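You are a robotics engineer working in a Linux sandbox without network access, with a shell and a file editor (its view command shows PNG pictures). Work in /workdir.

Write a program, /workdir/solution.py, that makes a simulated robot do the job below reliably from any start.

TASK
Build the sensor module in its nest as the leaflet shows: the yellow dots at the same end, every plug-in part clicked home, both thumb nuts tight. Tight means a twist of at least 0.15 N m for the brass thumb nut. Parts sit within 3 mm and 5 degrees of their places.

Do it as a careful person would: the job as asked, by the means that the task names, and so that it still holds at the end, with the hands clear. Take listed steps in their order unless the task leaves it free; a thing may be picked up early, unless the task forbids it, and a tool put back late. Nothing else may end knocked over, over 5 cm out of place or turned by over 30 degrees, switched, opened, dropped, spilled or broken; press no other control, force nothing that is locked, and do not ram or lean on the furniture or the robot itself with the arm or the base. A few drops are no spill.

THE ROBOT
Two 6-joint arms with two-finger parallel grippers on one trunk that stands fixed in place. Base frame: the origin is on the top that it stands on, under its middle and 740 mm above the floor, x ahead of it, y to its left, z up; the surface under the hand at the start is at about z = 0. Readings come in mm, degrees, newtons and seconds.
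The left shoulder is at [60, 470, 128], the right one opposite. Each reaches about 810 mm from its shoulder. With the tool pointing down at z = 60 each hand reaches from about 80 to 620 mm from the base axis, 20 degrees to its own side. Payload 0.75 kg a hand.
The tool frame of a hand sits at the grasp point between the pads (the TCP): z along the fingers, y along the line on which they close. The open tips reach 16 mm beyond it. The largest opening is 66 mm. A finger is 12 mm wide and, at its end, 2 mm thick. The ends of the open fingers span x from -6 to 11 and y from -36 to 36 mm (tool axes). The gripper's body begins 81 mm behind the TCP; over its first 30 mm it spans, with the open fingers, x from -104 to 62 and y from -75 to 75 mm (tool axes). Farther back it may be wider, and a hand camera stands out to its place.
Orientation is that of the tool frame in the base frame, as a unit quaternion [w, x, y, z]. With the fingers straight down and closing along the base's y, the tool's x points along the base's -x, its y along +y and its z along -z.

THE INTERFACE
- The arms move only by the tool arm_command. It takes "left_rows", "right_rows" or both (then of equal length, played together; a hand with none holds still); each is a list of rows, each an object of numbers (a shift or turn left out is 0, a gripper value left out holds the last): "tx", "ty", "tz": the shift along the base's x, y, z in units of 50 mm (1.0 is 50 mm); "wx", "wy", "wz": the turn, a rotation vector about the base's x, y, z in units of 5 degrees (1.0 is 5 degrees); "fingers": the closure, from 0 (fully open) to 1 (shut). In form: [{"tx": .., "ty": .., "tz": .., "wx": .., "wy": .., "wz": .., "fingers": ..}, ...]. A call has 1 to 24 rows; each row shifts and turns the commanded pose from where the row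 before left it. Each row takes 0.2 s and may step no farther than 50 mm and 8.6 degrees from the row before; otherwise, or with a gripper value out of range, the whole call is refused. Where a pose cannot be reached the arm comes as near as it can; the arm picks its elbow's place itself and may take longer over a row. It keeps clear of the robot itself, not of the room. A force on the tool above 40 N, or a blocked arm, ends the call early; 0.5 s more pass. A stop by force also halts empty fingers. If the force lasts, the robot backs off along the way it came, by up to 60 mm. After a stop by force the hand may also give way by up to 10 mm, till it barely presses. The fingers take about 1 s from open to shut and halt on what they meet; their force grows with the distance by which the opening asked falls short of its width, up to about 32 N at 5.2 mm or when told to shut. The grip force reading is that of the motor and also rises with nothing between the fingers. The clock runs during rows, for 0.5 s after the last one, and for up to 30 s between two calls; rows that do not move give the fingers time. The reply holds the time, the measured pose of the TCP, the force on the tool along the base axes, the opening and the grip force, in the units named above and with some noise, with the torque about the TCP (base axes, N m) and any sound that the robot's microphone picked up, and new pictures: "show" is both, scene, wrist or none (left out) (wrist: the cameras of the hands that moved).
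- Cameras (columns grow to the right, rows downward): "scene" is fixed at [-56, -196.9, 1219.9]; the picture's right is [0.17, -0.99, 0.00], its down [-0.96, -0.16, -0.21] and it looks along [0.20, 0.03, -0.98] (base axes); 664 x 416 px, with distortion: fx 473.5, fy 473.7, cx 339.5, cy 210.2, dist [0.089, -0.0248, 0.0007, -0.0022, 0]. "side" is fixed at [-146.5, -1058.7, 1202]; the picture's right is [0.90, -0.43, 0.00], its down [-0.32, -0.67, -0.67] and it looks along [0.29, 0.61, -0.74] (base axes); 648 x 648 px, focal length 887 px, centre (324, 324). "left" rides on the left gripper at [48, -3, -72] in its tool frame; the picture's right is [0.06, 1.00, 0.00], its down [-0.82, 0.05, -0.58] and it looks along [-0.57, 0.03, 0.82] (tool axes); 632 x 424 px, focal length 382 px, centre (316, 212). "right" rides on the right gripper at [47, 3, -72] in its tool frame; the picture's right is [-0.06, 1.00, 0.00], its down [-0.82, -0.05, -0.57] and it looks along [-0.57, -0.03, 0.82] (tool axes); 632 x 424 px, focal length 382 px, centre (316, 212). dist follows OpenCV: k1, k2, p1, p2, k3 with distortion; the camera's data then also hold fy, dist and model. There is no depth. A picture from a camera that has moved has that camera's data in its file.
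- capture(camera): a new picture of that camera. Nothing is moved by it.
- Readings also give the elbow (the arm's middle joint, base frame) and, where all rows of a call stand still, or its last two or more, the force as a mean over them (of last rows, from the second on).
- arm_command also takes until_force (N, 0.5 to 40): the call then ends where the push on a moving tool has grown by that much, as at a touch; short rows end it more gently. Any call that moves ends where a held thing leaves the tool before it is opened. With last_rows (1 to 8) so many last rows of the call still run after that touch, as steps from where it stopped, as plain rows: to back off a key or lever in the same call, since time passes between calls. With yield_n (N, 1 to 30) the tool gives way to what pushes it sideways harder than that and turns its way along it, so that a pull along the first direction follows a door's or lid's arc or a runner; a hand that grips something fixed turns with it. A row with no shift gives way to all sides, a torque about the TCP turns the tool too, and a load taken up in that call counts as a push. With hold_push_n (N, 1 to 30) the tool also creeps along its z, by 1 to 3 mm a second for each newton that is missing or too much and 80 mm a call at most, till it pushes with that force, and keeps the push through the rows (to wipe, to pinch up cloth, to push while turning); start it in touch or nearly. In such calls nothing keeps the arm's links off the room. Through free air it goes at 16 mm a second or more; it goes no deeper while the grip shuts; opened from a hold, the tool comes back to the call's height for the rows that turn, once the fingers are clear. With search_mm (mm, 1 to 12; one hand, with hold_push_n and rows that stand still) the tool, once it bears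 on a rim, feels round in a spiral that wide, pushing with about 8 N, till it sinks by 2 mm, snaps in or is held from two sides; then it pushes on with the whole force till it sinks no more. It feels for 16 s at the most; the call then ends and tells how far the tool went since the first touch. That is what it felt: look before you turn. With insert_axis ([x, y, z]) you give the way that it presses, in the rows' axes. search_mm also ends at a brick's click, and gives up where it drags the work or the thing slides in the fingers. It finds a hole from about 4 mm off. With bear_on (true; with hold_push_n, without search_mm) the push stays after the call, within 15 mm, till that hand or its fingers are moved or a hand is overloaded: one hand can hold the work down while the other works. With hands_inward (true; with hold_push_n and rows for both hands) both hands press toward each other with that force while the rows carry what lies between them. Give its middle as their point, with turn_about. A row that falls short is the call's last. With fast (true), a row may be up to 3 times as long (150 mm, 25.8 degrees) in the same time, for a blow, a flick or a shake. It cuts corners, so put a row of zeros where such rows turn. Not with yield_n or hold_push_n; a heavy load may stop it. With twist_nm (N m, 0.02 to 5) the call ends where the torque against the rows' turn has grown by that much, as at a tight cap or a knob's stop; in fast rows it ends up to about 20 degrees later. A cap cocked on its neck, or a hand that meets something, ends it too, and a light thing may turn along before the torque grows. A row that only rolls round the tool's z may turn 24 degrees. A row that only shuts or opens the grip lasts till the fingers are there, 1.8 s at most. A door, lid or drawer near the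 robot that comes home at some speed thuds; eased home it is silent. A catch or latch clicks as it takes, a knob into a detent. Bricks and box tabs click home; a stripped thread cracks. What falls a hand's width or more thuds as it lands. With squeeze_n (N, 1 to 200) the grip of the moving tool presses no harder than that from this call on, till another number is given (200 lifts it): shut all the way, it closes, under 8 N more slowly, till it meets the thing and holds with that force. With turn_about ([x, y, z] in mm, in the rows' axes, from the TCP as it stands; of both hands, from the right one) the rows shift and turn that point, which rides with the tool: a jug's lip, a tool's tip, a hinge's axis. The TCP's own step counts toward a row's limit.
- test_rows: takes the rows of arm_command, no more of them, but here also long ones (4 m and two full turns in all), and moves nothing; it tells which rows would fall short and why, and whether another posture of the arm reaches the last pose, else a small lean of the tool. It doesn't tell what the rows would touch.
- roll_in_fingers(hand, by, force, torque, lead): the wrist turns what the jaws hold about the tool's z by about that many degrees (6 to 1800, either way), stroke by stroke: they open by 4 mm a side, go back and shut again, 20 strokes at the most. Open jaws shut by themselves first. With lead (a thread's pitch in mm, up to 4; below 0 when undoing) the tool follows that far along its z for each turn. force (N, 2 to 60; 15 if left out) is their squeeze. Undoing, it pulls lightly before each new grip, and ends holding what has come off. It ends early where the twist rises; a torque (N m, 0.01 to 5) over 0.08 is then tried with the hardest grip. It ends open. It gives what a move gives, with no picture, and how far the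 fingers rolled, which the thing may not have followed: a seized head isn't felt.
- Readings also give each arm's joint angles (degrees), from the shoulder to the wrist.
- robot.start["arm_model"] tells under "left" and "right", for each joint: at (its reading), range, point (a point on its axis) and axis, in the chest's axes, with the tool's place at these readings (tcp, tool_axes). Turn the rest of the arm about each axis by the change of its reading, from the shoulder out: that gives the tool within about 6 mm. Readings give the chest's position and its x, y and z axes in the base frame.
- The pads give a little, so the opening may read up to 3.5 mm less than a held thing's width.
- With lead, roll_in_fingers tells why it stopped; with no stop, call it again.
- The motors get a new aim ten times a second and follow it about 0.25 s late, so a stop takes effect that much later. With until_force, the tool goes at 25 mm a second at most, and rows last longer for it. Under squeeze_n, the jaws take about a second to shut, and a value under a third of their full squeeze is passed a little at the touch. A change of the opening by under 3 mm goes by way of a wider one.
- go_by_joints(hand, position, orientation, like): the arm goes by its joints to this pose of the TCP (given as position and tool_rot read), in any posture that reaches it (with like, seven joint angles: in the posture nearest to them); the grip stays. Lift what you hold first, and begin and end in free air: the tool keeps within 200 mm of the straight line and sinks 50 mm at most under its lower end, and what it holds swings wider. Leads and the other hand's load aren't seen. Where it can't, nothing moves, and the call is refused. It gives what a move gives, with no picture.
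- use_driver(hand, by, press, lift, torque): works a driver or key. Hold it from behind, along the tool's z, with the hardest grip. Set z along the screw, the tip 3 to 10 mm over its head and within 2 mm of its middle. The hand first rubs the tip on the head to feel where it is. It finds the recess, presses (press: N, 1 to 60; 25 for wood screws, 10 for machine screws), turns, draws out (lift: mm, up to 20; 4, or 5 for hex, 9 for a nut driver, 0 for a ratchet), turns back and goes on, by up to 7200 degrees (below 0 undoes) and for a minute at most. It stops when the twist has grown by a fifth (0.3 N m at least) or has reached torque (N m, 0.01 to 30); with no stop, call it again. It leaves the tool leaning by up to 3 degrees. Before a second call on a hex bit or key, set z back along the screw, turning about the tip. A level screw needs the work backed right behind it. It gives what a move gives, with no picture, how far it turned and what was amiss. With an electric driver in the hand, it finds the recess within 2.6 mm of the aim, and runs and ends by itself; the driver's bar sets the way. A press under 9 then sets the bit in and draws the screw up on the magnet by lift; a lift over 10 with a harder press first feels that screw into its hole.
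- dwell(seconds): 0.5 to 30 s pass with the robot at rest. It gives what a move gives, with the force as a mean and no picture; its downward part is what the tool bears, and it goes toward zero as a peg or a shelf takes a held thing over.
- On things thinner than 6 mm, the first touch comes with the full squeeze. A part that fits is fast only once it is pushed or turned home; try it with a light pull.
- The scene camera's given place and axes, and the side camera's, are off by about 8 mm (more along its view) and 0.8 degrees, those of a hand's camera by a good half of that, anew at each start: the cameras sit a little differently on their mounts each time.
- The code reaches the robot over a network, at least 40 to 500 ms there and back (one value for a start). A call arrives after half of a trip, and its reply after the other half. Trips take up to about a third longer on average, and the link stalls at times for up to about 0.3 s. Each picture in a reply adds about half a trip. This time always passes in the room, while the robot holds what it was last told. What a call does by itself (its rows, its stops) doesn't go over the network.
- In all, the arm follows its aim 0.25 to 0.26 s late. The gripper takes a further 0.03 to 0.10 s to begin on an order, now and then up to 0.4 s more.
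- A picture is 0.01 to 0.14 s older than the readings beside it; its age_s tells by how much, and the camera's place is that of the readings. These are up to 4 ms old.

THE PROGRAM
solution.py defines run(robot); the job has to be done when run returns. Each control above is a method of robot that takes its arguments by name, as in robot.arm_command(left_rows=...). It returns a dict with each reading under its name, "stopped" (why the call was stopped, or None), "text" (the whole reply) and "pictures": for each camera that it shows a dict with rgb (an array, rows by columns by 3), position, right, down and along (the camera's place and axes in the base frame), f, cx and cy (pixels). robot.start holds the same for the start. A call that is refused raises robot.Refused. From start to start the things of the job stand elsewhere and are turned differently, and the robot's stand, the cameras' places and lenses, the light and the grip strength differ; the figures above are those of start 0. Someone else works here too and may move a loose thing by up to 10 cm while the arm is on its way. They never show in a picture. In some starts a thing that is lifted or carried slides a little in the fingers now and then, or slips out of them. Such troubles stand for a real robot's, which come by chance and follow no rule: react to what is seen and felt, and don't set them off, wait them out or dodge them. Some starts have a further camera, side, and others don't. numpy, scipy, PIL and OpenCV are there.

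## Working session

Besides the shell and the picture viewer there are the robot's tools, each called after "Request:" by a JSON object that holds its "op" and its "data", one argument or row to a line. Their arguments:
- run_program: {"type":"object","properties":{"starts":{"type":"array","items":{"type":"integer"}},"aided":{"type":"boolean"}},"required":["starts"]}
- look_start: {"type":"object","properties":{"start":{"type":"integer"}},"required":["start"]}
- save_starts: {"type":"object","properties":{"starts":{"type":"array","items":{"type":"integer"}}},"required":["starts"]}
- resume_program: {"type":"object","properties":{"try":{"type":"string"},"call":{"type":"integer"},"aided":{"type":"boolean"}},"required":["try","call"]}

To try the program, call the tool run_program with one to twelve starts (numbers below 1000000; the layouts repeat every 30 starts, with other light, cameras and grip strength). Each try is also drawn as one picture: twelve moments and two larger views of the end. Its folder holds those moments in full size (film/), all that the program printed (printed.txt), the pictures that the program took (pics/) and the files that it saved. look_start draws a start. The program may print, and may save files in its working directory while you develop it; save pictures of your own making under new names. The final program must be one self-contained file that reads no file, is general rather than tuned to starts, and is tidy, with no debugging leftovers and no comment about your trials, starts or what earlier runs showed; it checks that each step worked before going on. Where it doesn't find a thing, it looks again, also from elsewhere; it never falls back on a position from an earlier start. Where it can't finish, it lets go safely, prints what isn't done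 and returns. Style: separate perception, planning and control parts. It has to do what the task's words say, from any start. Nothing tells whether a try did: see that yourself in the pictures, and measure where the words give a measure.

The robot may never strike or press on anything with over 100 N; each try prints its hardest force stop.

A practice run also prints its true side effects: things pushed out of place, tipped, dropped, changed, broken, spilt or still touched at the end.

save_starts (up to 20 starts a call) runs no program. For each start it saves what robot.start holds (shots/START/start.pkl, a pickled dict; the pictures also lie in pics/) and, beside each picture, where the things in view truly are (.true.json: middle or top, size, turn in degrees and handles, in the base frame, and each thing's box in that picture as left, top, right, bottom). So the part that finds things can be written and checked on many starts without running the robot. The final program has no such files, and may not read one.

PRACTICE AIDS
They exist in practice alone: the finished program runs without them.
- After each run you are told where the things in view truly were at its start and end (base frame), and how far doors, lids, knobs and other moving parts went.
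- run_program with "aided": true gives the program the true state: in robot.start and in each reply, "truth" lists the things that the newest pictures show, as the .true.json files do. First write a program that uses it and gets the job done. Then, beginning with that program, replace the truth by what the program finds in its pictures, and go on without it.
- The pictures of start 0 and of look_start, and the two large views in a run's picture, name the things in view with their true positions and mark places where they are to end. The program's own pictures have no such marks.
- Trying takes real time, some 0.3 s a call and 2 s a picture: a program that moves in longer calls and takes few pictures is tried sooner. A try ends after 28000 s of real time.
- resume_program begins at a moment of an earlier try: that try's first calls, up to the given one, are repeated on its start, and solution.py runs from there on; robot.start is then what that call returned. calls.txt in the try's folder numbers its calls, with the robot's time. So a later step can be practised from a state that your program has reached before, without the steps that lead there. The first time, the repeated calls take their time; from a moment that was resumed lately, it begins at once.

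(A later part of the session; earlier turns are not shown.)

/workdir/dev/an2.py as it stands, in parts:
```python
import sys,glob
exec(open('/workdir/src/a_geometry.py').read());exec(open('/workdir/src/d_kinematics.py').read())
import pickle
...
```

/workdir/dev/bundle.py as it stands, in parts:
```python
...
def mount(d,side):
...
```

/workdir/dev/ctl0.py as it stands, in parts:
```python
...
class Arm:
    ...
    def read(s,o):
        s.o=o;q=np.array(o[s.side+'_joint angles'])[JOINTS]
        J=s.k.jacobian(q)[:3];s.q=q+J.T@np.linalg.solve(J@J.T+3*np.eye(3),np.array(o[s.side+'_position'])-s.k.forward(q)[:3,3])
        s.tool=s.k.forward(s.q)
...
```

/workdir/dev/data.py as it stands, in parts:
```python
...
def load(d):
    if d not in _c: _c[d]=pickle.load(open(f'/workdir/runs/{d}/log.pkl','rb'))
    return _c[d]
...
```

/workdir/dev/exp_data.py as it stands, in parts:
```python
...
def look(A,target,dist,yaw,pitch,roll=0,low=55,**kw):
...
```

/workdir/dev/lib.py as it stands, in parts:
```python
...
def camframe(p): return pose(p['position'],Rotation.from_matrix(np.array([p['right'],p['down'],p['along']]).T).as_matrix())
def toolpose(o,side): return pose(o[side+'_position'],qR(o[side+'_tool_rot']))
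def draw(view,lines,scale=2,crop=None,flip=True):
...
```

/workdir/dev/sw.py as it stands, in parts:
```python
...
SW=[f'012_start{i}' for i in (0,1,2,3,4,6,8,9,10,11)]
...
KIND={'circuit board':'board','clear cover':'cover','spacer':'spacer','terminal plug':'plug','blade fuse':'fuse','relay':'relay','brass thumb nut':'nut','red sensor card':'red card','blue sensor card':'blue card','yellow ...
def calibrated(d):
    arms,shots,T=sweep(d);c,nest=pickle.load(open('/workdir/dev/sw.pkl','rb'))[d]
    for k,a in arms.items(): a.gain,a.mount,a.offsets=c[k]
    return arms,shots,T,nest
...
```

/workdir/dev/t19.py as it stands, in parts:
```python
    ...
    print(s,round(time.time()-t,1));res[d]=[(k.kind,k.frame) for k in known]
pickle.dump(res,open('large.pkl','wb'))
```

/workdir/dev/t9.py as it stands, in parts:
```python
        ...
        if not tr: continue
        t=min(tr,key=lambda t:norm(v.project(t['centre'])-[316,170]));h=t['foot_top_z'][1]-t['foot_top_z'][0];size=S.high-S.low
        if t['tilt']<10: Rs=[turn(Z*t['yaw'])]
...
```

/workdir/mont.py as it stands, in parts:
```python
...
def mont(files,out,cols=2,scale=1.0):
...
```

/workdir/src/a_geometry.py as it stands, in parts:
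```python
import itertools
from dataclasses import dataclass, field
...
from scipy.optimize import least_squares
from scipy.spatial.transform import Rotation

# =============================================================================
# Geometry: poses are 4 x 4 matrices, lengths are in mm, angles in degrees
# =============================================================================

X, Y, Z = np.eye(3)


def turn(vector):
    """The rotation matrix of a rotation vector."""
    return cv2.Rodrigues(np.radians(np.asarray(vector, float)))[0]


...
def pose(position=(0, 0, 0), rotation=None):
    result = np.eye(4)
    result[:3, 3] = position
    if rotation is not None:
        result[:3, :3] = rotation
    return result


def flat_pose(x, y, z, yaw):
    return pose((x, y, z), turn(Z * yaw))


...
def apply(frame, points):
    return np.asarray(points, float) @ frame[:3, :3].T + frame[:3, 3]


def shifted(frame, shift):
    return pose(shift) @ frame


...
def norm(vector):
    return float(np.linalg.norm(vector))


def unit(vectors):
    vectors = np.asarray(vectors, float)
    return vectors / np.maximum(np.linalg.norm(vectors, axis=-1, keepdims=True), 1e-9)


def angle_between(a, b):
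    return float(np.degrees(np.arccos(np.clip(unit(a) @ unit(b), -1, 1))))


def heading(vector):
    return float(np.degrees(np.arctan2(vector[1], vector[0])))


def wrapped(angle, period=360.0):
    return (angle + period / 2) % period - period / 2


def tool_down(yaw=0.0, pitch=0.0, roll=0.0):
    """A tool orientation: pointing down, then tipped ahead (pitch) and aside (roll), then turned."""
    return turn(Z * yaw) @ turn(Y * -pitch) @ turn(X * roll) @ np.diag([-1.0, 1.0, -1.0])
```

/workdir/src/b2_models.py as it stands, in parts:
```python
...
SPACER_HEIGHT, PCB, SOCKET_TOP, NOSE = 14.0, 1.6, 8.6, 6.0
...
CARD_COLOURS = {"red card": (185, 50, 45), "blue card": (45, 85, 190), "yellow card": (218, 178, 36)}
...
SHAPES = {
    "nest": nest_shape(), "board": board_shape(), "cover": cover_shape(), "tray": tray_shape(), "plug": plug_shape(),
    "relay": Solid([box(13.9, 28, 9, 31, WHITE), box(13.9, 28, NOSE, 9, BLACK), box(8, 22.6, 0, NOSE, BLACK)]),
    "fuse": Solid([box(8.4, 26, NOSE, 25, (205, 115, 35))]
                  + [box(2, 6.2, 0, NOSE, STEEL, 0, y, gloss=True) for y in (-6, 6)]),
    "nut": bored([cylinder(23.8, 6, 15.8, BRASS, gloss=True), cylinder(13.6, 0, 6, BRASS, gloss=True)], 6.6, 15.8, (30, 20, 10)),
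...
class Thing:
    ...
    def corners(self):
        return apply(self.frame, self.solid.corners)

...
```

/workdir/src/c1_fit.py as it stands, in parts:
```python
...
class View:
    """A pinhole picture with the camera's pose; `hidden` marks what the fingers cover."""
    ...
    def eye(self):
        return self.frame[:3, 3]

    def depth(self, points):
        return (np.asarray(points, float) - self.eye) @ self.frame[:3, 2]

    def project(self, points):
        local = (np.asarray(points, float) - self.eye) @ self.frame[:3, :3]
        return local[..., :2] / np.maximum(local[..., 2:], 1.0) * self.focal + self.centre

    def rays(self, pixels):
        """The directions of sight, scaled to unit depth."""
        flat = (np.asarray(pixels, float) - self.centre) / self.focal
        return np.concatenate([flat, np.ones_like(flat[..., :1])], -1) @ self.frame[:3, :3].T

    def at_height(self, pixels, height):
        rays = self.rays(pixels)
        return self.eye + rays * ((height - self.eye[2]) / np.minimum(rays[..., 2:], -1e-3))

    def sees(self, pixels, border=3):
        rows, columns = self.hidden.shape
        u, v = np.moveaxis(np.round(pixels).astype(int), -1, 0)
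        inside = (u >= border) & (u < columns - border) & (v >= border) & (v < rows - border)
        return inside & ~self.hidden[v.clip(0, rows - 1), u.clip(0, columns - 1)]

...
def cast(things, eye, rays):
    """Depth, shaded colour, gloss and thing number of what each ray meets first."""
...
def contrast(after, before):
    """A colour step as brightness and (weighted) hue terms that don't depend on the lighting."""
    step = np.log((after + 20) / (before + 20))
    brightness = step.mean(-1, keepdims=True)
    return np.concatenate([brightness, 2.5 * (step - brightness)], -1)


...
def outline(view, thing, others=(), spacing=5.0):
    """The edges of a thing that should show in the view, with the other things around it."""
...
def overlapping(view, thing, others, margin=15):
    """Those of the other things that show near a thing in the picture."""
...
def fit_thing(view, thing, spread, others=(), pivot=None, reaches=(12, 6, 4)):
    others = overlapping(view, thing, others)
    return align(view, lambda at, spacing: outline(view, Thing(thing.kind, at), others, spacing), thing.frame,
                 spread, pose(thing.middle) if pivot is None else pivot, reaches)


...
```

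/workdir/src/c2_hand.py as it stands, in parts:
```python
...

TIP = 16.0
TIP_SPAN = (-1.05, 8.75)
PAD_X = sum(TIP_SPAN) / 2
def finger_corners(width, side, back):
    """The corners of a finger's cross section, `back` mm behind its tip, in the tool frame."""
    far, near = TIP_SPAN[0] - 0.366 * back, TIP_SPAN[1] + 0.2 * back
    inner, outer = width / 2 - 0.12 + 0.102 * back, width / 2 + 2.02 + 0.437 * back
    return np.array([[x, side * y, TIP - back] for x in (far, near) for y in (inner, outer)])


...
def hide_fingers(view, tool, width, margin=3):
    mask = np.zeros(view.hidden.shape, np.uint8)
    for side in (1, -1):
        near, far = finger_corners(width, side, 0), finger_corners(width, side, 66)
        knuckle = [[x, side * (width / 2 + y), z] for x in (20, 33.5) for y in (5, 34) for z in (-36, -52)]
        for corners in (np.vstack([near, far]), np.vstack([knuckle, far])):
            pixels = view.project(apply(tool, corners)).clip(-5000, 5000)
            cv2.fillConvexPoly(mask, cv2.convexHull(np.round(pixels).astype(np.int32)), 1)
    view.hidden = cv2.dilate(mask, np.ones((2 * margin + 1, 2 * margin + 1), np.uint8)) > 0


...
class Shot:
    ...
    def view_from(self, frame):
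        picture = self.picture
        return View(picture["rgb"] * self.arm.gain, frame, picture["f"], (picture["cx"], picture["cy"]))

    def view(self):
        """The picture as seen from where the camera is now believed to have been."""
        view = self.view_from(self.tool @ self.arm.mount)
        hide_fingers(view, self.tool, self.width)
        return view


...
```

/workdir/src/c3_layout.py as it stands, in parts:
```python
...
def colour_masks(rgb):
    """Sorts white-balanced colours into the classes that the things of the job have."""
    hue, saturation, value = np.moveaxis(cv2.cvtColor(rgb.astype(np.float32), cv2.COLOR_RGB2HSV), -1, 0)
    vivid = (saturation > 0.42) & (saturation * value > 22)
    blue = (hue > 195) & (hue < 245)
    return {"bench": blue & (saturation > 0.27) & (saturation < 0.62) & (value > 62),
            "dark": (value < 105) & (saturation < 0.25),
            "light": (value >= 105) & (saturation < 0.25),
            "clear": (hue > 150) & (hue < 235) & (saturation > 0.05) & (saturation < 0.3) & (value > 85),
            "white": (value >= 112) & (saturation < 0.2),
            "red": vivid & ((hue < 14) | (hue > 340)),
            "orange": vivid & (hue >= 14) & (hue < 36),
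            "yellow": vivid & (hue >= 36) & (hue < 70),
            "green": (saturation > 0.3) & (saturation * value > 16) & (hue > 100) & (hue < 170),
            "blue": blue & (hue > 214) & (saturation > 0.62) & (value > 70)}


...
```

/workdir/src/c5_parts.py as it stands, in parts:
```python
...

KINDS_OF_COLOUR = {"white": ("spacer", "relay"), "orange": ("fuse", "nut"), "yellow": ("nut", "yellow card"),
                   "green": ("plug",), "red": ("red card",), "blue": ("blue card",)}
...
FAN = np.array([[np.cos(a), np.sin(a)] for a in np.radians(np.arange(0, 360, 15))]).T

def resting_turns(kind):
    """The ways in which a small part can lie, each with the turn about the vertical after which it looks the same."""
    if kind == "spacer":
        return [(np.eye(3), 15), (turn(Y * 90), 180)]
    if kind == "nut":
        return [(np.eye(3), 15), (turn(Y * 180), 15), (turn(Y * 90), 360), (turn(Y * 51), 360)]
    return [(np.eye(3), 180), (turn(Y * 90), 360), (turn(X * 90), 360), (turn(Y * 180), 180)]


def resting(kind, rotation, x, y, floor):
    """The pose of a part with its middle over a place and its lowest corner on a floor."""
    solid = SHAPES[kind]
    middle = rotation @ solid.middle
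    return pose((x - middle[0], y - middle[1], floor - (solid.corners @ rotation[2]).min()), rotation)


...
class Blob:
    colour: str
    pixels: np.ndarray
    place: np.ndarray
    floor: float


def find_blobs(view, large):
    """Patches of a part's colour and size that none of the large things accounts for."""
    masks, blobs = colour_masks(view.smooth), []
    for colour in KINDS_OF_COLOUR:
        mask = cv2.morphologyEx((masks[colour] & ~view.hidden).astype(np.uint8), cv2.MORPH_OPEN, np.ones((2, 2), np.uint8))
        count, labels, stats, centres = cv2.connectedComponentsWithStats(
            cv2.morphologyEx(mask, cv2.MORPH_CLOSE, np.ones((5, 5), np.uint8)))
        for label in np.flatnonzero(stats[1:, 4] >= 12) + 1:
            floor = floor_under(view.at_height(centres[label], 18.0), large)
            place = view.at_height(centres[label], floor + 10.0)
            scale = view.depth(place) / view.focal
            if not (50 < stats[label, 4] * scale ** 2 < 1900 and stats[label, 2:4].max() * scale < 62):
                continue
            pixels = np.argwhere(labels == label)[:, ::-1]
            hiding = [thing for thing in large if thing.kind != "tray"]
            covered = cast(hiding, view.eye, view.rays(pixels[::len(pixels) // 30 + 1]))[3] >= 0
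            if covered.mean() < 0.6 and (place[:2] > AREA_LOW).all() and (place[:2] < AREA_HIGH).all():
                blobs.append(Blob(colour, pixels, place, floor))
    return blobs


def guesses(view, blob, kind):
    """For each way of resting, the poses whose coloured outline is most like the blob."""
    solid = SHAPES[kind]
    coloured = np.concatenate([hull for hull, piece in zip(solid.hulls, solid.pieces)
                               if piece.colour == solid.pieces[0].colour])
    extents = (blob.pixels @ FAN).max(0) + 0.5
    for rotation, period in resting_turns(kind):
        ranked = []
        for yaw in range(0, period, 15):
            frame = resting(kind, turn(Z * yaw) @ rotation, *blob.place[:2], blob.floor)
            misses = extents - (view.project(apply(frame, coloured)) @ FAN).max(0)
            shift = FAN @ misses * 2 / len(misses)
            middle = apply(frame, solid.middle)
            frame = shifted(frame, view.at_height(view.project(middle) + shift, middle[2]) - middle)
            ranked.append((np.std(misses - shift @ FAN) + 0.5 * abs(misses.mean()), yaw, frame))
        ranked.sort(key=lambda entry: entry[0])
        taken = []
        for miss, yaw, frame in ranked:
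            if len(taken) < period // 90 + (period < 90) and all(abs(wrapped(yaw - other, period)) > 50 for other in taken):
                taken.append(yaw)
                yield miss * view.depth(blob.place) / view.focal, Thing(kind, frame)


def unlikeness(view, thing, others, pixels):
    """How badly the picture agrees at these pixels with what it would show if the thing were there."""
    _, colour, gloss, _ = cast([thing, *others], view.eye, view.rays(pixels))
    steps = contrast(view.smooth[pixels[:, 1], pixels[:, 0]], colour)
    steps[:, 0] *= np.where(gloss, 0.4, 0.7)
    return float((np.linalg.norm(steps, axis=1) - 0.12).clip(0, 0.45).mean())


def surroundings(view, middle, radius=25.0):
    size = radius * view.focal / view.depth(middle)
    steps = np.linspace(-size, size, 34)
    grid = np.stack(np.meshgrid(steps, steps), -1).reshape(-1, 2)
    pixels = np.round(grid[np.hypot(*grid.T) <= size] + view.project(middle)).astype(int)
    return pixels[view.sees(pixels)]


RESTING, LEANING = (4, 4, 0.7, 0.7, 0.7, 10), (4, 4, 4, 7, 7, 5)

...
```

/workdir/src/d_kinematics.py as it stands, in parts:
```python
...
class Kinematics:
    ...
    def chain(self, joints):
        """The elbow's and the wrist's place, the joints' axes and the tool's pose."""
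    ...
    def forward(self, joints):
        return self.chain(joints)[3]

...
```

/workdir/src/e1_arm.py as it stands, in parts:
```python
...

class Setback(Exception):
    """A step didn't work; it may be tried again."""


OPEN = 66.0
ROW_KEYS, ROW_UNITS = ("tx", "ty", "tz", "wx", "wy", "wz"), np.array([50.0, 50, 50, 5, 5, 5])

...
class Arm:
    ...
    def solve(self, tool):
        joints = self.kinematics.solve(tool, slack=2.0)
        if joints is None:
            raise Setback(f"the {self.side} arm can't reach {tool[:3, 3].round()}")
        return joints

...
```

```bash
cd /workdir && python3 - <<'E'
s=open('src/c2_hand.py').read()
s=s.replace('''        picture = self.picture
        return View(picture["rgb"] * self.arm.gain, frame, picture["f"], (picture["cx"], picture["cy"]))''','''        picture, gain = self.picture, self.arm.gain
        glare = ((picture["rgb"].astype(np.float32) - 236) / 14).clip(0, 1) * (235 - 255 * gain).clip(0)
        return View(picture["rgb"] * gain + glare, frame, picture["f"], (picture["cx"], picture["cy"]))''')
s=s.replace("    view.hidden = cv2.dilate(","    mask[:, [0, -1]] = cv2.dilate(mask[:, [0, -1]], np.ones((25, 1), np.uint8))\n    view.hidden = cv2.dilate(") if 0 else s
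open('src/c2_hand.py','w').write(s)
s=open('src/c3_layout.py').read()
s=s.replace('''            "orange": vivid & (hue >= 14) & (hue < 36),
            "yellow": vivid & (hue >= 36) & (hue < 70),
''','''            "warm": (saturation > 0.35) & (saturation * value > 14) & (hue >= 14) & (hue < 75),
''')
open('src/c3_layout.py','w').write(s)
s=open('src/c5_parts.py').read()
a=s.index('KINDS_OF_COLOUR =');b=s.index('ROUND =')
s=s[:a]+'''KINDS_OF_COLOUR = {"red": ("red card",), "blue": ("blue card",), "green": ("plug",),
                   "warm": ("fuse", "nut", "yellow card"), "white": ("spacer", "relay")}
'''+s[b:]
a=s.index('def resting_turns');b=s.index('def resting(')
s=s[:a]+'''def resting_turns(kind):
    """The ways in which a small part can rest: its turn, the yaw after which it looks the same, and the rarity."""
    upright, side, end, head = np.eye(3), turn(Y * 90), turn(X * 90), turn(Y * 180)
    if kind == "spacer":
        return [(upright, 15, 0), (side, 180, 1)]
    if kind == "nut":
        return [(upright, 15, 0), (head, 15, 3), (side, 360, 2), (turn(Y * 51), 360, 2)]
    if kind == "fuse":
        return [(side, 360, 0), (upright, 180, 3), (end, 360, 3), (head, 180, 3)]
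    return [(upright, 180, 0), (side, 360, 1), (end, 360, 1), (head, 180, 3)]


'''+s[b:]
s=s.replace('''    floor: float

''','''    floor: float
    whole: bool

''')
s=s.replace('''                blobs.append(Blob(colour, pixels, place, floor))''','''                blobs.append(Blob(colour, pixels, place, floor, view.sees(pixels[:, None] + 2 * CUBE[::2, :2]).all()))''')
a=s.index('def guesses')
s=s[:a]+'''def guesses(view, blob, kind):
    """For each way of resting, the poses whose coloured outline is most like the blob: misfit, rarity and thing."""
    solid = SHAPES[kind]
    coloured = np.concatenate([hull for hull, piece in zip(solid.hulls, solid.pieces)
                               if piece.colour == solid.pieces[0].colour])
    extents = (blob.pixels @ FAN).max(0) + 0.5
    for rotation, period, rarity in resting_turns(kind):
        ranked = []
        for yaw in range(0, period, 15):
            frame = resting(kind, turn(Z * yaw) @ rotation, *blob.place[:2], blob.floor)
            misses = extents - (view.project(apply(frame, coloured)) @ FAN).max(0)
            shift = FAN @ misses * 2 / len(misses)
            middle = apply(frame, solid.middle)
            frame = shifted(frame, view.at_height(view.project(middle) + shift, middle[2]) - middle)
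            ranked.append((np.std(misses - shift @ FAN) + 0.3 * abs(misses.mean()), yaw, frame))
        ranked.sort(key=lambda entry: entry[0])
        taken = []
        for miss, yaw, frame in ranked:
            if len(taken) < max(period // 90, 1) and all(abs(wrapped(yaw - other, period)) > 50 for other in taken):
                taken.append(yaw)
                yield miss * view.depth(blob.place) / view.focal, rarity, Thing(kind, frame)


def unlikeness(view, thing, others, pixels):
    """How badly the picture agrees at these pixels with the thing being there; each face has its own shading."""
    _, colour, gloss, owner = cast([thing, *others], view.eye, view.rays(pixels))
    steps = contrast(view.smooth[pixels[:, 1], pixels[:, 0]], colour)
    faces = np.unique((colour / 12).round() @ [1, 32, 1024], return_inverse=True)[1]
    means = np.stack([np.bincount(faces, step) for step in steps.T], 1) / np.bincount(faces)[:, None]
    leeway = np.where(owner[:, None] == 0, [0.35, 0.3, 0.2, 0.45], [0.25, 0.1, 0.1, 0.1])
    leeway[gloss, 0] = 0.7
    steps -= 0.9 * means[faces].clip(-leeway, leeway)
    return float((np.linalg.norm(steps, axis=1) - 0.08).clip(0, 0.6).mean())


def surroundings(view, middle, radius):
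    size = radius * view.focal / view.depth(middle)
    steps = np.linspace(-size, size, 36)
    grid = np.stack(np.meshgrid(steps, steps), -1).reshape(-1, 2)
    pixels = np.round(grid[np.hypot(*grid.T) <= size] + view.project(middle)).astype(int)
    return pixels[view.sees(pixels)]


RESTING, LEANING = (4, 4, 0.7, 0.7, 0.7, 10), (4, 4, 4, 7, 7, 5)


def identify(view, blob, others, kinds=None, tries=10):
    """What a blob may be and how it may lie, the likeliest first: doubt, support of the outline and thing."""
    options = sorted((guess for kind in kinds or KINDS_OF_COLOUR[blob.colour] for guess in guesses(view, blob, kind)),
                     key=lambda guess: guess[0] + 0.3 * guess[1])
    others = overlapping(view, options[0][2], others, 30)
    pixels = surroundings(view, blob.place, norm(options[0][2].solid.high - options[0][2].solid.low) / 2 + 1)
    results = []
    for miss, rarity, thing in options[:tries]:
        if miss < 2 * options[0][0] + 1.5:
            fit = fit_thing(view, thing, RESTING, others, reaches=(6, 4))
            thing = Thing(thing.kind, fit.frame)
            doubt = unlikeness(view, thing, others, pixels) + 0.08 * (1 - fit.support) + 0.01 * rarity
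            results.append((doubt, fit.support, thing))
    return sorted(results, key=lambda result: result[0])
'''
open('src/c5_parts.py','w').write(s)
E
cd dev && cat > t20.py <<'E'
from sw import *
L=pickle.load(open('large.pkl','rb'));tiles=[];tot=0;bad=0
for d in SW:
    arms,shots,T,nest=calibrated(d);large=[Thing(k,f) for k,f in L[d]]+[Thing('mast',np.eye(4))];t0=time.time();seen=set()
    for s in shots['sweep']:
        v=s.view();found=[]
        for b in find_blobs(v,large):
            if not(-60<b.place[0]<620 and -300<b.place[1]<680) or not b.whole or angle_between(v.eye-b.place,Z)>45: continue
            tr=min(T,key=lambda t:norm(np.array(t['centre'])-b.place));e=norm(np.array(tr['centre'])-b.place)
            if e>25 or (b.colour=='white' and KIND[tr['name']] not in ('spacer','relay')): continue
            r=identify(v,b,large+found);un,sup,th=r[0];seen.add(tuple(tr['centre']));tot+=1;found.append(th)
            def good(th):
                z=th.corners[:,2];return th.kind==KIND[tr['name']] and abs(z.max()-z.min()-np.diff(tr['foot_top_z'])[0])<4.5 and abs(angle_between(th.frame[:3,2],Z)-tr['tilt'])<20
            if not good(th):
                bad+=1;p=v.project(b.place);g=[x for x in r if good(x[2])]
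                print(d[9:],len(tiles),KIND[tr['name']],tr['tilt'],'->',th.kind,round(angle_between(th.frame[:3,2],Z)),f'{sup:.2f} {un:.3f}',np.array(g[0][:2]).round(3).tolist() if g else '-')
                v.rgb=v.rgb.clip(0,255).astype(np.uint8);im=draw(v,[outline(v,x,large).pixels for x in [th]+[x[2] for x in g[:1]]],4,(200,200,*p));cv2.putText(im,str(len(tiles)),(2,14),0,.5,(0,0,0),2);tiles.append(im)
    print(d,'missed',[(KIND[t['name']],t['centre']) for t in T if tuple(t['centre']) not in seen and KIND[t['name']] not in('board','cover')],round(time.time()-t0,1))
print(tot,bad);mont(tiles[:32],'/tmp/a.png',8)
E
python3 t20.py | tail -60
```

```text
0 0 red card 0 -> fuse 90 0.25 0.368 -
012_start0 missed [] 4.3
012_start1 missed [('spacer', [533.0, 148.0, 7.0])] 3.3
2 1 red card 0 -> nut 90 0.10 0.489 -
2 2 spacer 0 -> spacer 90 0.56 0.124 [0.132, 0.608]
012_start2 missed [('relay', [181.0, 383.0, 16.0])] 3.4
3 3 fuse 90 -> nut 51 0.48 0.385 [0.417, 0.623]
012_start3 missed [] 4.0
012_start4 missed [] 4.2
6 4 red card 0 -> yellow card 0 0.08 0.361 -
6 5 yellow card 0 -> fuse 0 0.62 0.241 [0.242, 0.52]
012_start6 missed [('spacer', [458.0, 74.0, 7.0]), ('plug', [93.0, 338.0, 12.0]), ('relay', [193.0, 506.0, 16.0])] 3.0
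012_start8 missed [('relay', [564.0, 229.0, 16.0]), ('nut', [270.0, 501.0, 8.0])] 3.5
9 6 red card 0 -> yellow card 0 0.08 0.370 -
9 7 yellow card 0 -> fuse 0 0.59 0.257 [0.261, 0.464]
012_start9 missed [('spacer', [439.0, -28.0, 7.0])] 3.0
10 8 spacer 0 -> spacer 90 0.54 0.132 [0.132, 0.596]
10 9 spacer 0 -> spacer 90 0.54 0.125 [0.126, 0.577]
10 10 spacer 0 -> spacer 90 0.57 0.121 [0.124, 0.566]
012_start10 missed [('spacer', [447.0, -22.0, 7.0])] 4.0
11 11 spacer 0 -> spacer 90 0.35 0.214 [0.246, 0.487]
012_start11 missed [] 4.0
322 12
```

View /tmp/a.png

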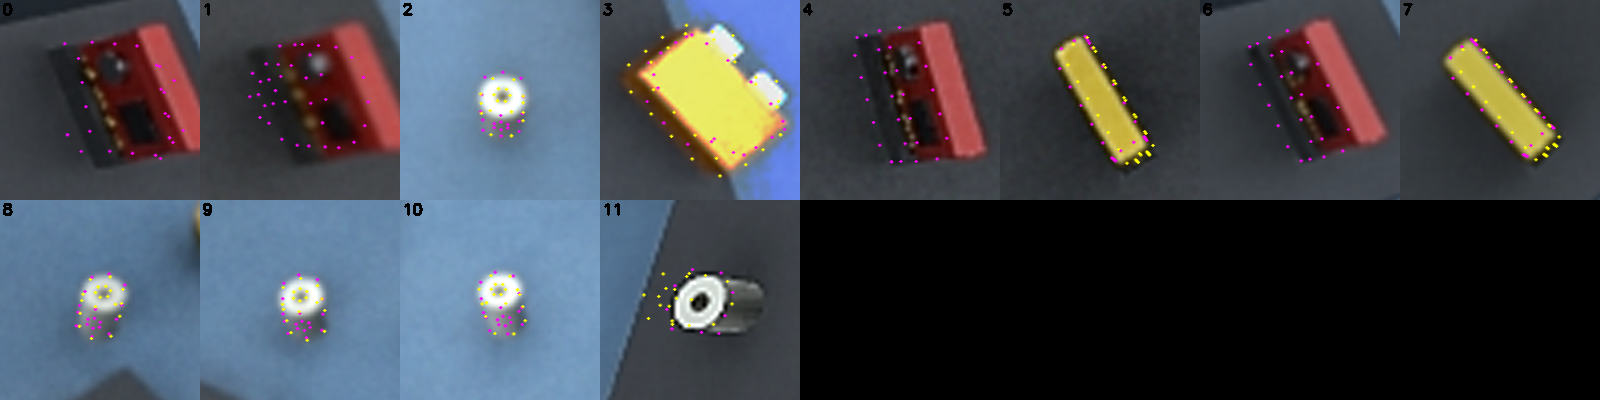

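```bash
cd /workdir && python3 - <<'E'
s=open('src/c2_hand.py').read()
s=s.replace('''        glare = ((picture["rgb"].astype(np.float32) - 236) / 14).clip(0, 1) * (235 - 255 * gain).clip(0)
''','''        clipped = ((picture["rgb"].astype(np.float32) - 236) / 14).clip(0, 1)
        glare = clipped * clipped[..., :1] * (235 - 255 * gain).clip(0)
''')
open('src/c2_hand.py','w').write(s)
E
git init -q 2>/dev/null; mv src/d_kinematics.py src/d1_kinematics.py
cat > src/d2_clearance.py <<'E'
# =============================================================================
# Planning: room for the hand
# =============================================================================

def face_points(a, b, c, gap):
    """A grid of points on the parallelogram with the corner a and its neighbours b and c."""
    a, b, c = np.array([a, b, c], float)
    u, v = (np.linspace(0, 1, int(norm(end - a) / gap) + 2) for end in (b, c))
    return (a + u[:, None, None] * (b - a) + v[:, None] * (c - a)).reshape(-1, 3)


BODY_POINTS = np.concatenate([
    face_points((-104, -36, -81), (-104, 36, -81), (-30, -36, -81), 15),
    face_points((-104, -36, -105), (-104, 36, -105), (-104, -36, -135), 20),
    face_points((-30, -76, -81), (-30, 76, -81), (36, -76, -81), 20),
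    face_points((66, -28, -59), (66, 28, -59), (31, -28, -83), 12),
    face_points((79, -28, -79), (79, 28, -79), (62, -28, -111), 14),
    face_points((-45, -45, -200), (-45, 45, -200), (45, -45, -200), 45)])


@functools.lru_cache(maxsize=None)
def finger_points(width, opening):
    """Points on the fingers in all places between two openings, in the tool frame."""
    points = []
    for side, back in itertools.product((1, -1), (0, 3, 7, 12, 18, 26, 36, 50, 66)):
        inner, outer = finger_corners(width, side, back), finger_corners(opening, side, back)
        points.append(face_points(inner[0], inner[2], outer[1], 3.5 + back / 6))
    return np.concatenate(points)


class Terrain:
    """How high things stand over each square millimetre, as they are and widened by some margins."""

    MARGINS = (0, 2, 4, 7, 11, 16)
    TALL = 255

    def __init__(self, things, unknown=None):
        heights = np.zeros((AREA_HIGH - AREA_LOW).astype(int), np.uint8)
        hulls = [apply(thing.frame, hull) for thing in things for hull in thing.solid.hulls]
        for hull in sorted(hulls, key=lambda hull: hull[:, 2].max()):
            corners = np.round(4 * (hull[:, :2] - AREA_LOW)[:, ::-1]).astype(np.int32)
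            cv2.fillConvexPoly(heights, cv2.convexHull(corners), round(min(hull[:, 2].max(), self.TALL)), shift=2)
        if unknown is not None:
            heights = np.maximum(heights, cv2.resize(unknown, heights.shape[::-1], interpolation=cv2.INTER_NEAREST))
        layers = [heights]
        for more in np.diff(self.MARGINS):
            layers.append(cv2.dilate(layers[-1], cv2.getStructuringElement(cv2.MORPH_ELLIPSE, (2 * more + 1,) * 2)))
        self.layers = np.array(layers)

    def heights(self, points):
        """The heights under points, one row for each margin."""
        cells = (points[:, :2] - AREA_LOW + 0.5).astype(int).clip(0, np.array(self.layers.shape[1:]) - 1)
        heights = self.layers[:, cells[:, 0], cells[:, 1]].astype(float)
        heights[heights == self.TALL] = np.inf
        return heights

    def margin(self, points):
        """The widest margin by which all the points clear everything; below zero if they don't."""
        clear = int((self.heights(points) <= points[:, 2]).all(1).sum())
        return self.MARGINS[clear - 1] if clear else -1

    def room(self, tool, width, opening):
        """The margin that the hand has at a pose."""
        body = self.margin(apply(tool, BODY_POINTS) - 6 * Z) - 4
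        return min(self.margin(apply(tool, finger_points(width, opening))), 2 * body)


def arm_points(kinematics, joints, carried):
    """Points on the underside of the forearm, the hand and what it carries."""
    elbow, wrist, _, tool = kinematics.chain(joints)
    fingers = finger_points(OPEN, OPEN)[::6]
    return np.vstack([np.linspace(elbow, wrist, 10) - 40 * Z, apply(tool, np.vstack([BODY_POINTS, fingers, carried]))])


def path_is_clear(kinematics, path, terrain, carried):
    for begin, end in zip(path, path[1:]):
        count = int(np.abs(end - begin) @ [0.5, 0.5, 0.5, 0.2, 0.2, 0.15]) + 2
        for joints in np.linspace(begin, end, count + 1)[1:-1]:
            if terrain.margin(arm_points(kinematics, joints, carried) - 10 * Z) < 11:
                return False
    return True


def drawn_back(kinematics, joints, radius, height):
    """A posture with the same waist and roll, but with the hand upright, high and no farther out than `radius`."""
    reach = np.clip(norm((kinematics.forward(joints)[:3, 3] - kinematics.shoulder)[:2]), 210, radius)
    posture = kinematics.solve(pose(kinematics.shoulder * [1, 1, 0] + [reach, 0, height], tool_down()))
    posture[[0, 5]] = joints[[0, 5]]
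    return posture


def route(kinematics, begin, end, terrain, carried=np.zeros((0, 3))):
    """A path of joint angles between two raised postures that keeps clear of everything."""
    for radius, height in ((480, 170), (330, 220), (230, 280)):
        first, last = (drawn_back(kinematics, joints, radius, height) for joints in (begin, end))
        for path in ([end], [last, end], [first, end], [first, last, end]):
            if path_is_clear(kinematics, [begin, *path], terrain, carried):
                return path
    raise Setback("there is no free way for the hand")


def overhead(kinematics, tool, height):
    """A posture as far above a pose as can be reached, up to a height of the tool."""
    for z in np.arange(max(height, tool[2, 3]), tool[2, 3] - 10, -10.0):
        joints = kinematics.solve(shifted(tool, Z * max(z - tool[2, 3], 0)), slack=2.0)
        if joints is not None:
            return joints
    raise Setback(f"{tool[:3, 3].round()} is out of reach")


def viewpoint(arm, target, distance, terrain, spin=None, azimuth=None, carried=np.zeros((0, 3))):
    """A posture from which the hand's camera looks steeply at a place, or None.

    `spin` is the roll that the wrist should have, `azimuth` the direction in which the camera should look.
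    """
    kinematics, options = arm.kinematics, []
    sight = unit([-0.4, 0, 1])
    bearing = heading(target - kinematics.shoulder)
    for roll, lean in itertools.product(range(-150, 180, 30), range(-30, 60, 10)):
        rotation = tool_down(bearing, lean) @ turn(Z * roll)
        tool = pose(target - rotation @ (arm.mount[:3, 3] + distance * sight), rotation)
        slant, joints = angle_between(rotation @ sight, -Z), kinematics.solve(tool)
        if joints is not None and slant < 42:
            cost = (abs(slant - 24) / 10) ** 2 + abs(lean) / 30
            cost += np.abs(joints - arm.joints)[3:].max() / 60 if spin is None else abs(roll - spin) / 20
            cost += 0 if azimuth is None else abs(wrapped(heading(rotation @ sight) - azimuth)) / 15
            options.append((cost, joints))
    for _, joints in sorted(options, key=lambda option: option[0]):
        if terrain.margin(arm_points(kinematics, joints, carried) - 20 * Z) >= 16:
            return joints
    return None
E
cat > src/d3_grasps.py <<'E'
# =============================================================================
# Planning: grasps, and regrasps by way of the bench
# =============================================================================

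PAD = np.array([PAD_X, 0, TIP - 4.9])
# for each kind: the axis along which the fingers close, the width there and the point between the pads
GRIPS = {"spacer": [(Y, 12.0, (0, 0, 8.6))], "nut": [(Y, 23.8, (0, 0, 11.5))],
         "board": [(Y, 29.0, (-9.5, 0, PCB + 5.9))], "cover": [(Y, 57.2, (0, 0, 42))],
         "plug": [(Y, 28.0, (0, 0, 16)), (X, 13.0, (0, 0, 16))],
         "relay": [(Y, 28.0, (0, 0, 21)), (X, 13.9, (0, 0, 21))],
         "fuse": [(Y, 26.0, (0, 0, 17)), (X, 8.4, (0, 0, 17))],
         **{kind: [(Y, 27.7, (0, 0, 22)), (X, 6.7, (0, 0, 25))] for kind in CARD_COLOURS}}
ANGLES = np.array([base + more for base in (0, 90, 180, 270) for more in (-48, -30, -20, -10, 0, 10, 20, 30, -42, -36, 36)])
MARGIN_COST = {0: 7.0, 2: 2.5, 4: 1.0, 6: 0.7, 7: 0.4, 11: 0.1, 14: 0.0, 16: 0.0}


@dataclass
class Hold:
    """A way for an arm to hold a part that has a given pose."""
    arm: object
    key: tuple
    tool: np.ndarray
    width: float
    opening: float
    cost: float


@functools.lru_cache(maxsize=None)
def grasps(kind):
    """All poses of the tool in a part's frame, each with its name and the width that it grips."""
    found = []
    for (number, (axis, width, point)), angle in itertools.product(enumerate(GRIPS[kind]), ANGLES):
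        along = turn(axis * angle) @ -Z
        rotation = np.stack([np.cross(axis, along), axis, along], 1)
        found.append(((number, angle), pose(point - rotation @ PAD, rotation), width))
    return found


def likenesses(kind, frame):
    """The poses of a part that can't be told from this one."""
    if kind == "board":
        return [frame]
    if kind not in ROUND:
        return [frame, frame @ flat_pose(0, 0, 0, 180)]
    level = frame @ flat_pose(0, 0, 0, heading(frame[2, :2]))
    frames = [level @ flat_pose(0, 0, 0, yaw) for yaw in range(0, 360, 20 if abs(frame[2, 2]) > 0.9 else 180)]
    if kind == "spacer":
        frames += [other @ pose(Z * SPACER_HEIGHT, turn(Y * 180)) for other in frames]
    return frames


def rising(tool):
    """The direction nearest to the vertical in which the open fingers can leave a part."""
    return unit(Z - tool[:3, 1] * tool[2, 1])


def assess(arm, tool, width, terrain):
    """The best opening for a grasp and how awkward that grasp is, or None if it can't be made."""
    postures = []
    for height in (0, 32):
        postures.append(arm.kinematics.solve(shifted(tool, rising(tool) * height)))
        if postures[-1] is None:
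            return None
    options = []
    for spare, doubt in ((14, 0.0), (7, 0.8)):
        opening = min(width + spare, OPEN)
        room = terrain.room(tool, width, opening)
        if room >= 0:
            options.append((MARGIN_COST[room] + doubt, opening))
        if room >= 7:
            break
    if not options:
        return None
    cost, opening = min(options)
    strain = max(1 - min(map(arm.kinematics.room, postures)) / 12, 0)
    return opening, cost + 2 * strain + (angle_between(tool[:3, 2], -Z) / 25) ** 2


def settled(tool, width, terrain):
    """A grasp raised just so far that the fingertips stay off what the part rests on."""
    tips = apply(tool, finger_points(width, width + 7))
    tips = tips[tips[:, 2] < tips[:, 2].min() + 6]
    return shifted(tool, Z * max((terrain.heights(tips)[0] + 1.0 - tips[:, 2]).max(), 0))


def holds(arms, thing, terrain, seated=False):
    """The best hold of each arm for each grasp of a part; when seated, only grasps that can put it in."""
    most_tilt = 51 if not seated or thing.kind == "fuse" else 22
    best = {}
    for frame in likenesses(thing.kind, thing.frame):
        for name, grasp, width in grasps(thing.kind):
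            tool = frame @ grasp
            if -tool[2, 2] < np.cos(np.radians(most_tilt)) or abs(tool[2, 1]) > 0.7 or (seated and name[0] > 0):
                continue
            raised = settled(tool, width, terrain)
            lift = raised[2, 3] - tool[2, 3]
            if lift > (1.0 if seated else 5.0):
                continue
            for arm in arms:
                verdict, key = assess(arm, raised, width, terrain), (arm.side, *name)
                if verdict and (key not in best or verdict[1] + 0.1 * lift < best[key].cost):
                    best[key] = Hold(arm, key, raised, width, verdict[0], verdict[1] + 0.1 * lift)
    return best


def link(takes, gives):
    """The cheapest pair of holds with the same grasp: cost, hold to take and hold to give."""
    pairs = [(takes[key].cost + gives[key].cost, takes[key], gives[key]) for key in takes if key in gives]
    return min(pairs, key=lambda pair: pair[0], default=(np.inf, None, None))


@dataclass
class Move:
    """One carry of a part: how it is taken, how it is let go, and its pose then."""
    take: Hold
    give: Hold
    goal: np.ndarray
    final: bool


def plan_move(arms, thing, seat, terrain, spots, tried=()):
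    """The next carry on a part's way to its seat: straight there, or to the bench for a better grasp."""
    kind = thing.kind
    takes = holds(arms, thing, terrain)
    for key, hold in takes.items():
        hold.cost += 2.5 * sum(key[:2] == other[:2] and abs(wrapped(key[2] - other[2])) < 7 for other in tried)
    seats = holds(arms, Thing(kind, seat), terrain, seated=True)
    cost, take, give = link(takes, seats)
    plans = [(cost, Move(take, give, seat, True))]
    stages = []
    turns = [entry for entry in resting_turns(kind) if entry[2] < 3]
    for level, rests in enumerate((turns[:1], turns[1:]) if kind not in ("board", "cover") else (turns[:1],)):
        if min(plan[0] for plan in plans) < 5 + 14 * level + 4 * (kind == "fuse"):
            break
        for (rotation, period, _), spot in itertools.product(rests, spots):
            for yaw in range(0, 360 if kind == "board" else period, 30):
                frame = resting(kind, turn(Z * yaw) @ rotation, *spot, 0.0)
                if terrain.heights(spanned(Thing(kind, frame)))[3].max() == 0:
                    gives = holds(arms, Thing(kind, frame), terrain)
                    stages.append((link(gives, seats)[0] + 4, gives, frame))
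        useful = sorted(stages, key=lambda stage: stage[0])[:30]
        for rest, gives, frame in stages:
            rest = min([rest] + [link(gives, onward)[0] + 4 + later for later, onward, _ in useful])
            cost, take, give = link(takes, gives)
            plans.append((cost + rest, Move(take, give, frame, False)))
    cost, move = min(plans, key=lambda plan: plan[0])
    if not np.isfinite(cost):
        raise Setback(f"no grasp brings the {kind} to its place")
    return move


def spanned(thing):
    """Points all over a thing's underside."""
    low, high = thing.solid.low, thing.solid.high
    return np.vstack([thing.corners, apply(thing.frame, face_points(low, [high[0], *low[1:]], [low[0], high[1], low[2]], 8))])
E
sed -i 's/^import itertools/import functools\nimport itertools/' src/a_geometry.py
python3 - <<'E'
s=open('/workdir/src/e1_arm.py').read()
a=s.index('class Setback');b=s.index('ROW_KEYS')
s=s[:a]+s[b:];open('/workdir/src/e1_arm.py','w').write(s)
s=open('/workdir/src/c2_hand.py').read()
s=s.replace("TIP = 16.0","OPEN, TIP = 66.0, 16.0");open('/workdir/src/c2_hand.py','w').write(s)
s=open('/workdir/src/a_geometry.py').read()
s=s.replace('''import Rotation

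''','''import Rotation


class Setback(Exception):
    """A step didn't work; it may be tried again."""


''');open('/workdir/src/a_geometry.py','w').write(s)
E
cd dev && python3 - <<'E'
from sw import *
# draw body points on side pictures
ims=[]
for i in range(30):
    st=pickle.load(open(f'../shots/{i}/start.pkl','rb'))
    if 'side' not in st['pictures']: continue
    p=st['pictures']['side'];v=View(p['rgb'],camframe(p),p['f'],(p['cx'],p['cy']))
    for side in ('left','right'):
        T=toolpose(st,side);px=v.project(apply(T,BODY_POINTS));f=v.project(apply(T,finger_points(66,66)[::3]))
        if v.sees(px).all() and len(ims)<8:
            v.rgb=(255*(p['rgb']/255)**.6).astype(np.uint8);ims.append(draw(v,[px,f],2,(400,400),False))
mont(ims,'/tmp/a.png',4);print(len(BODY_POINTS),len(finger_points(12,26)))
E
```

```text
166 336
```

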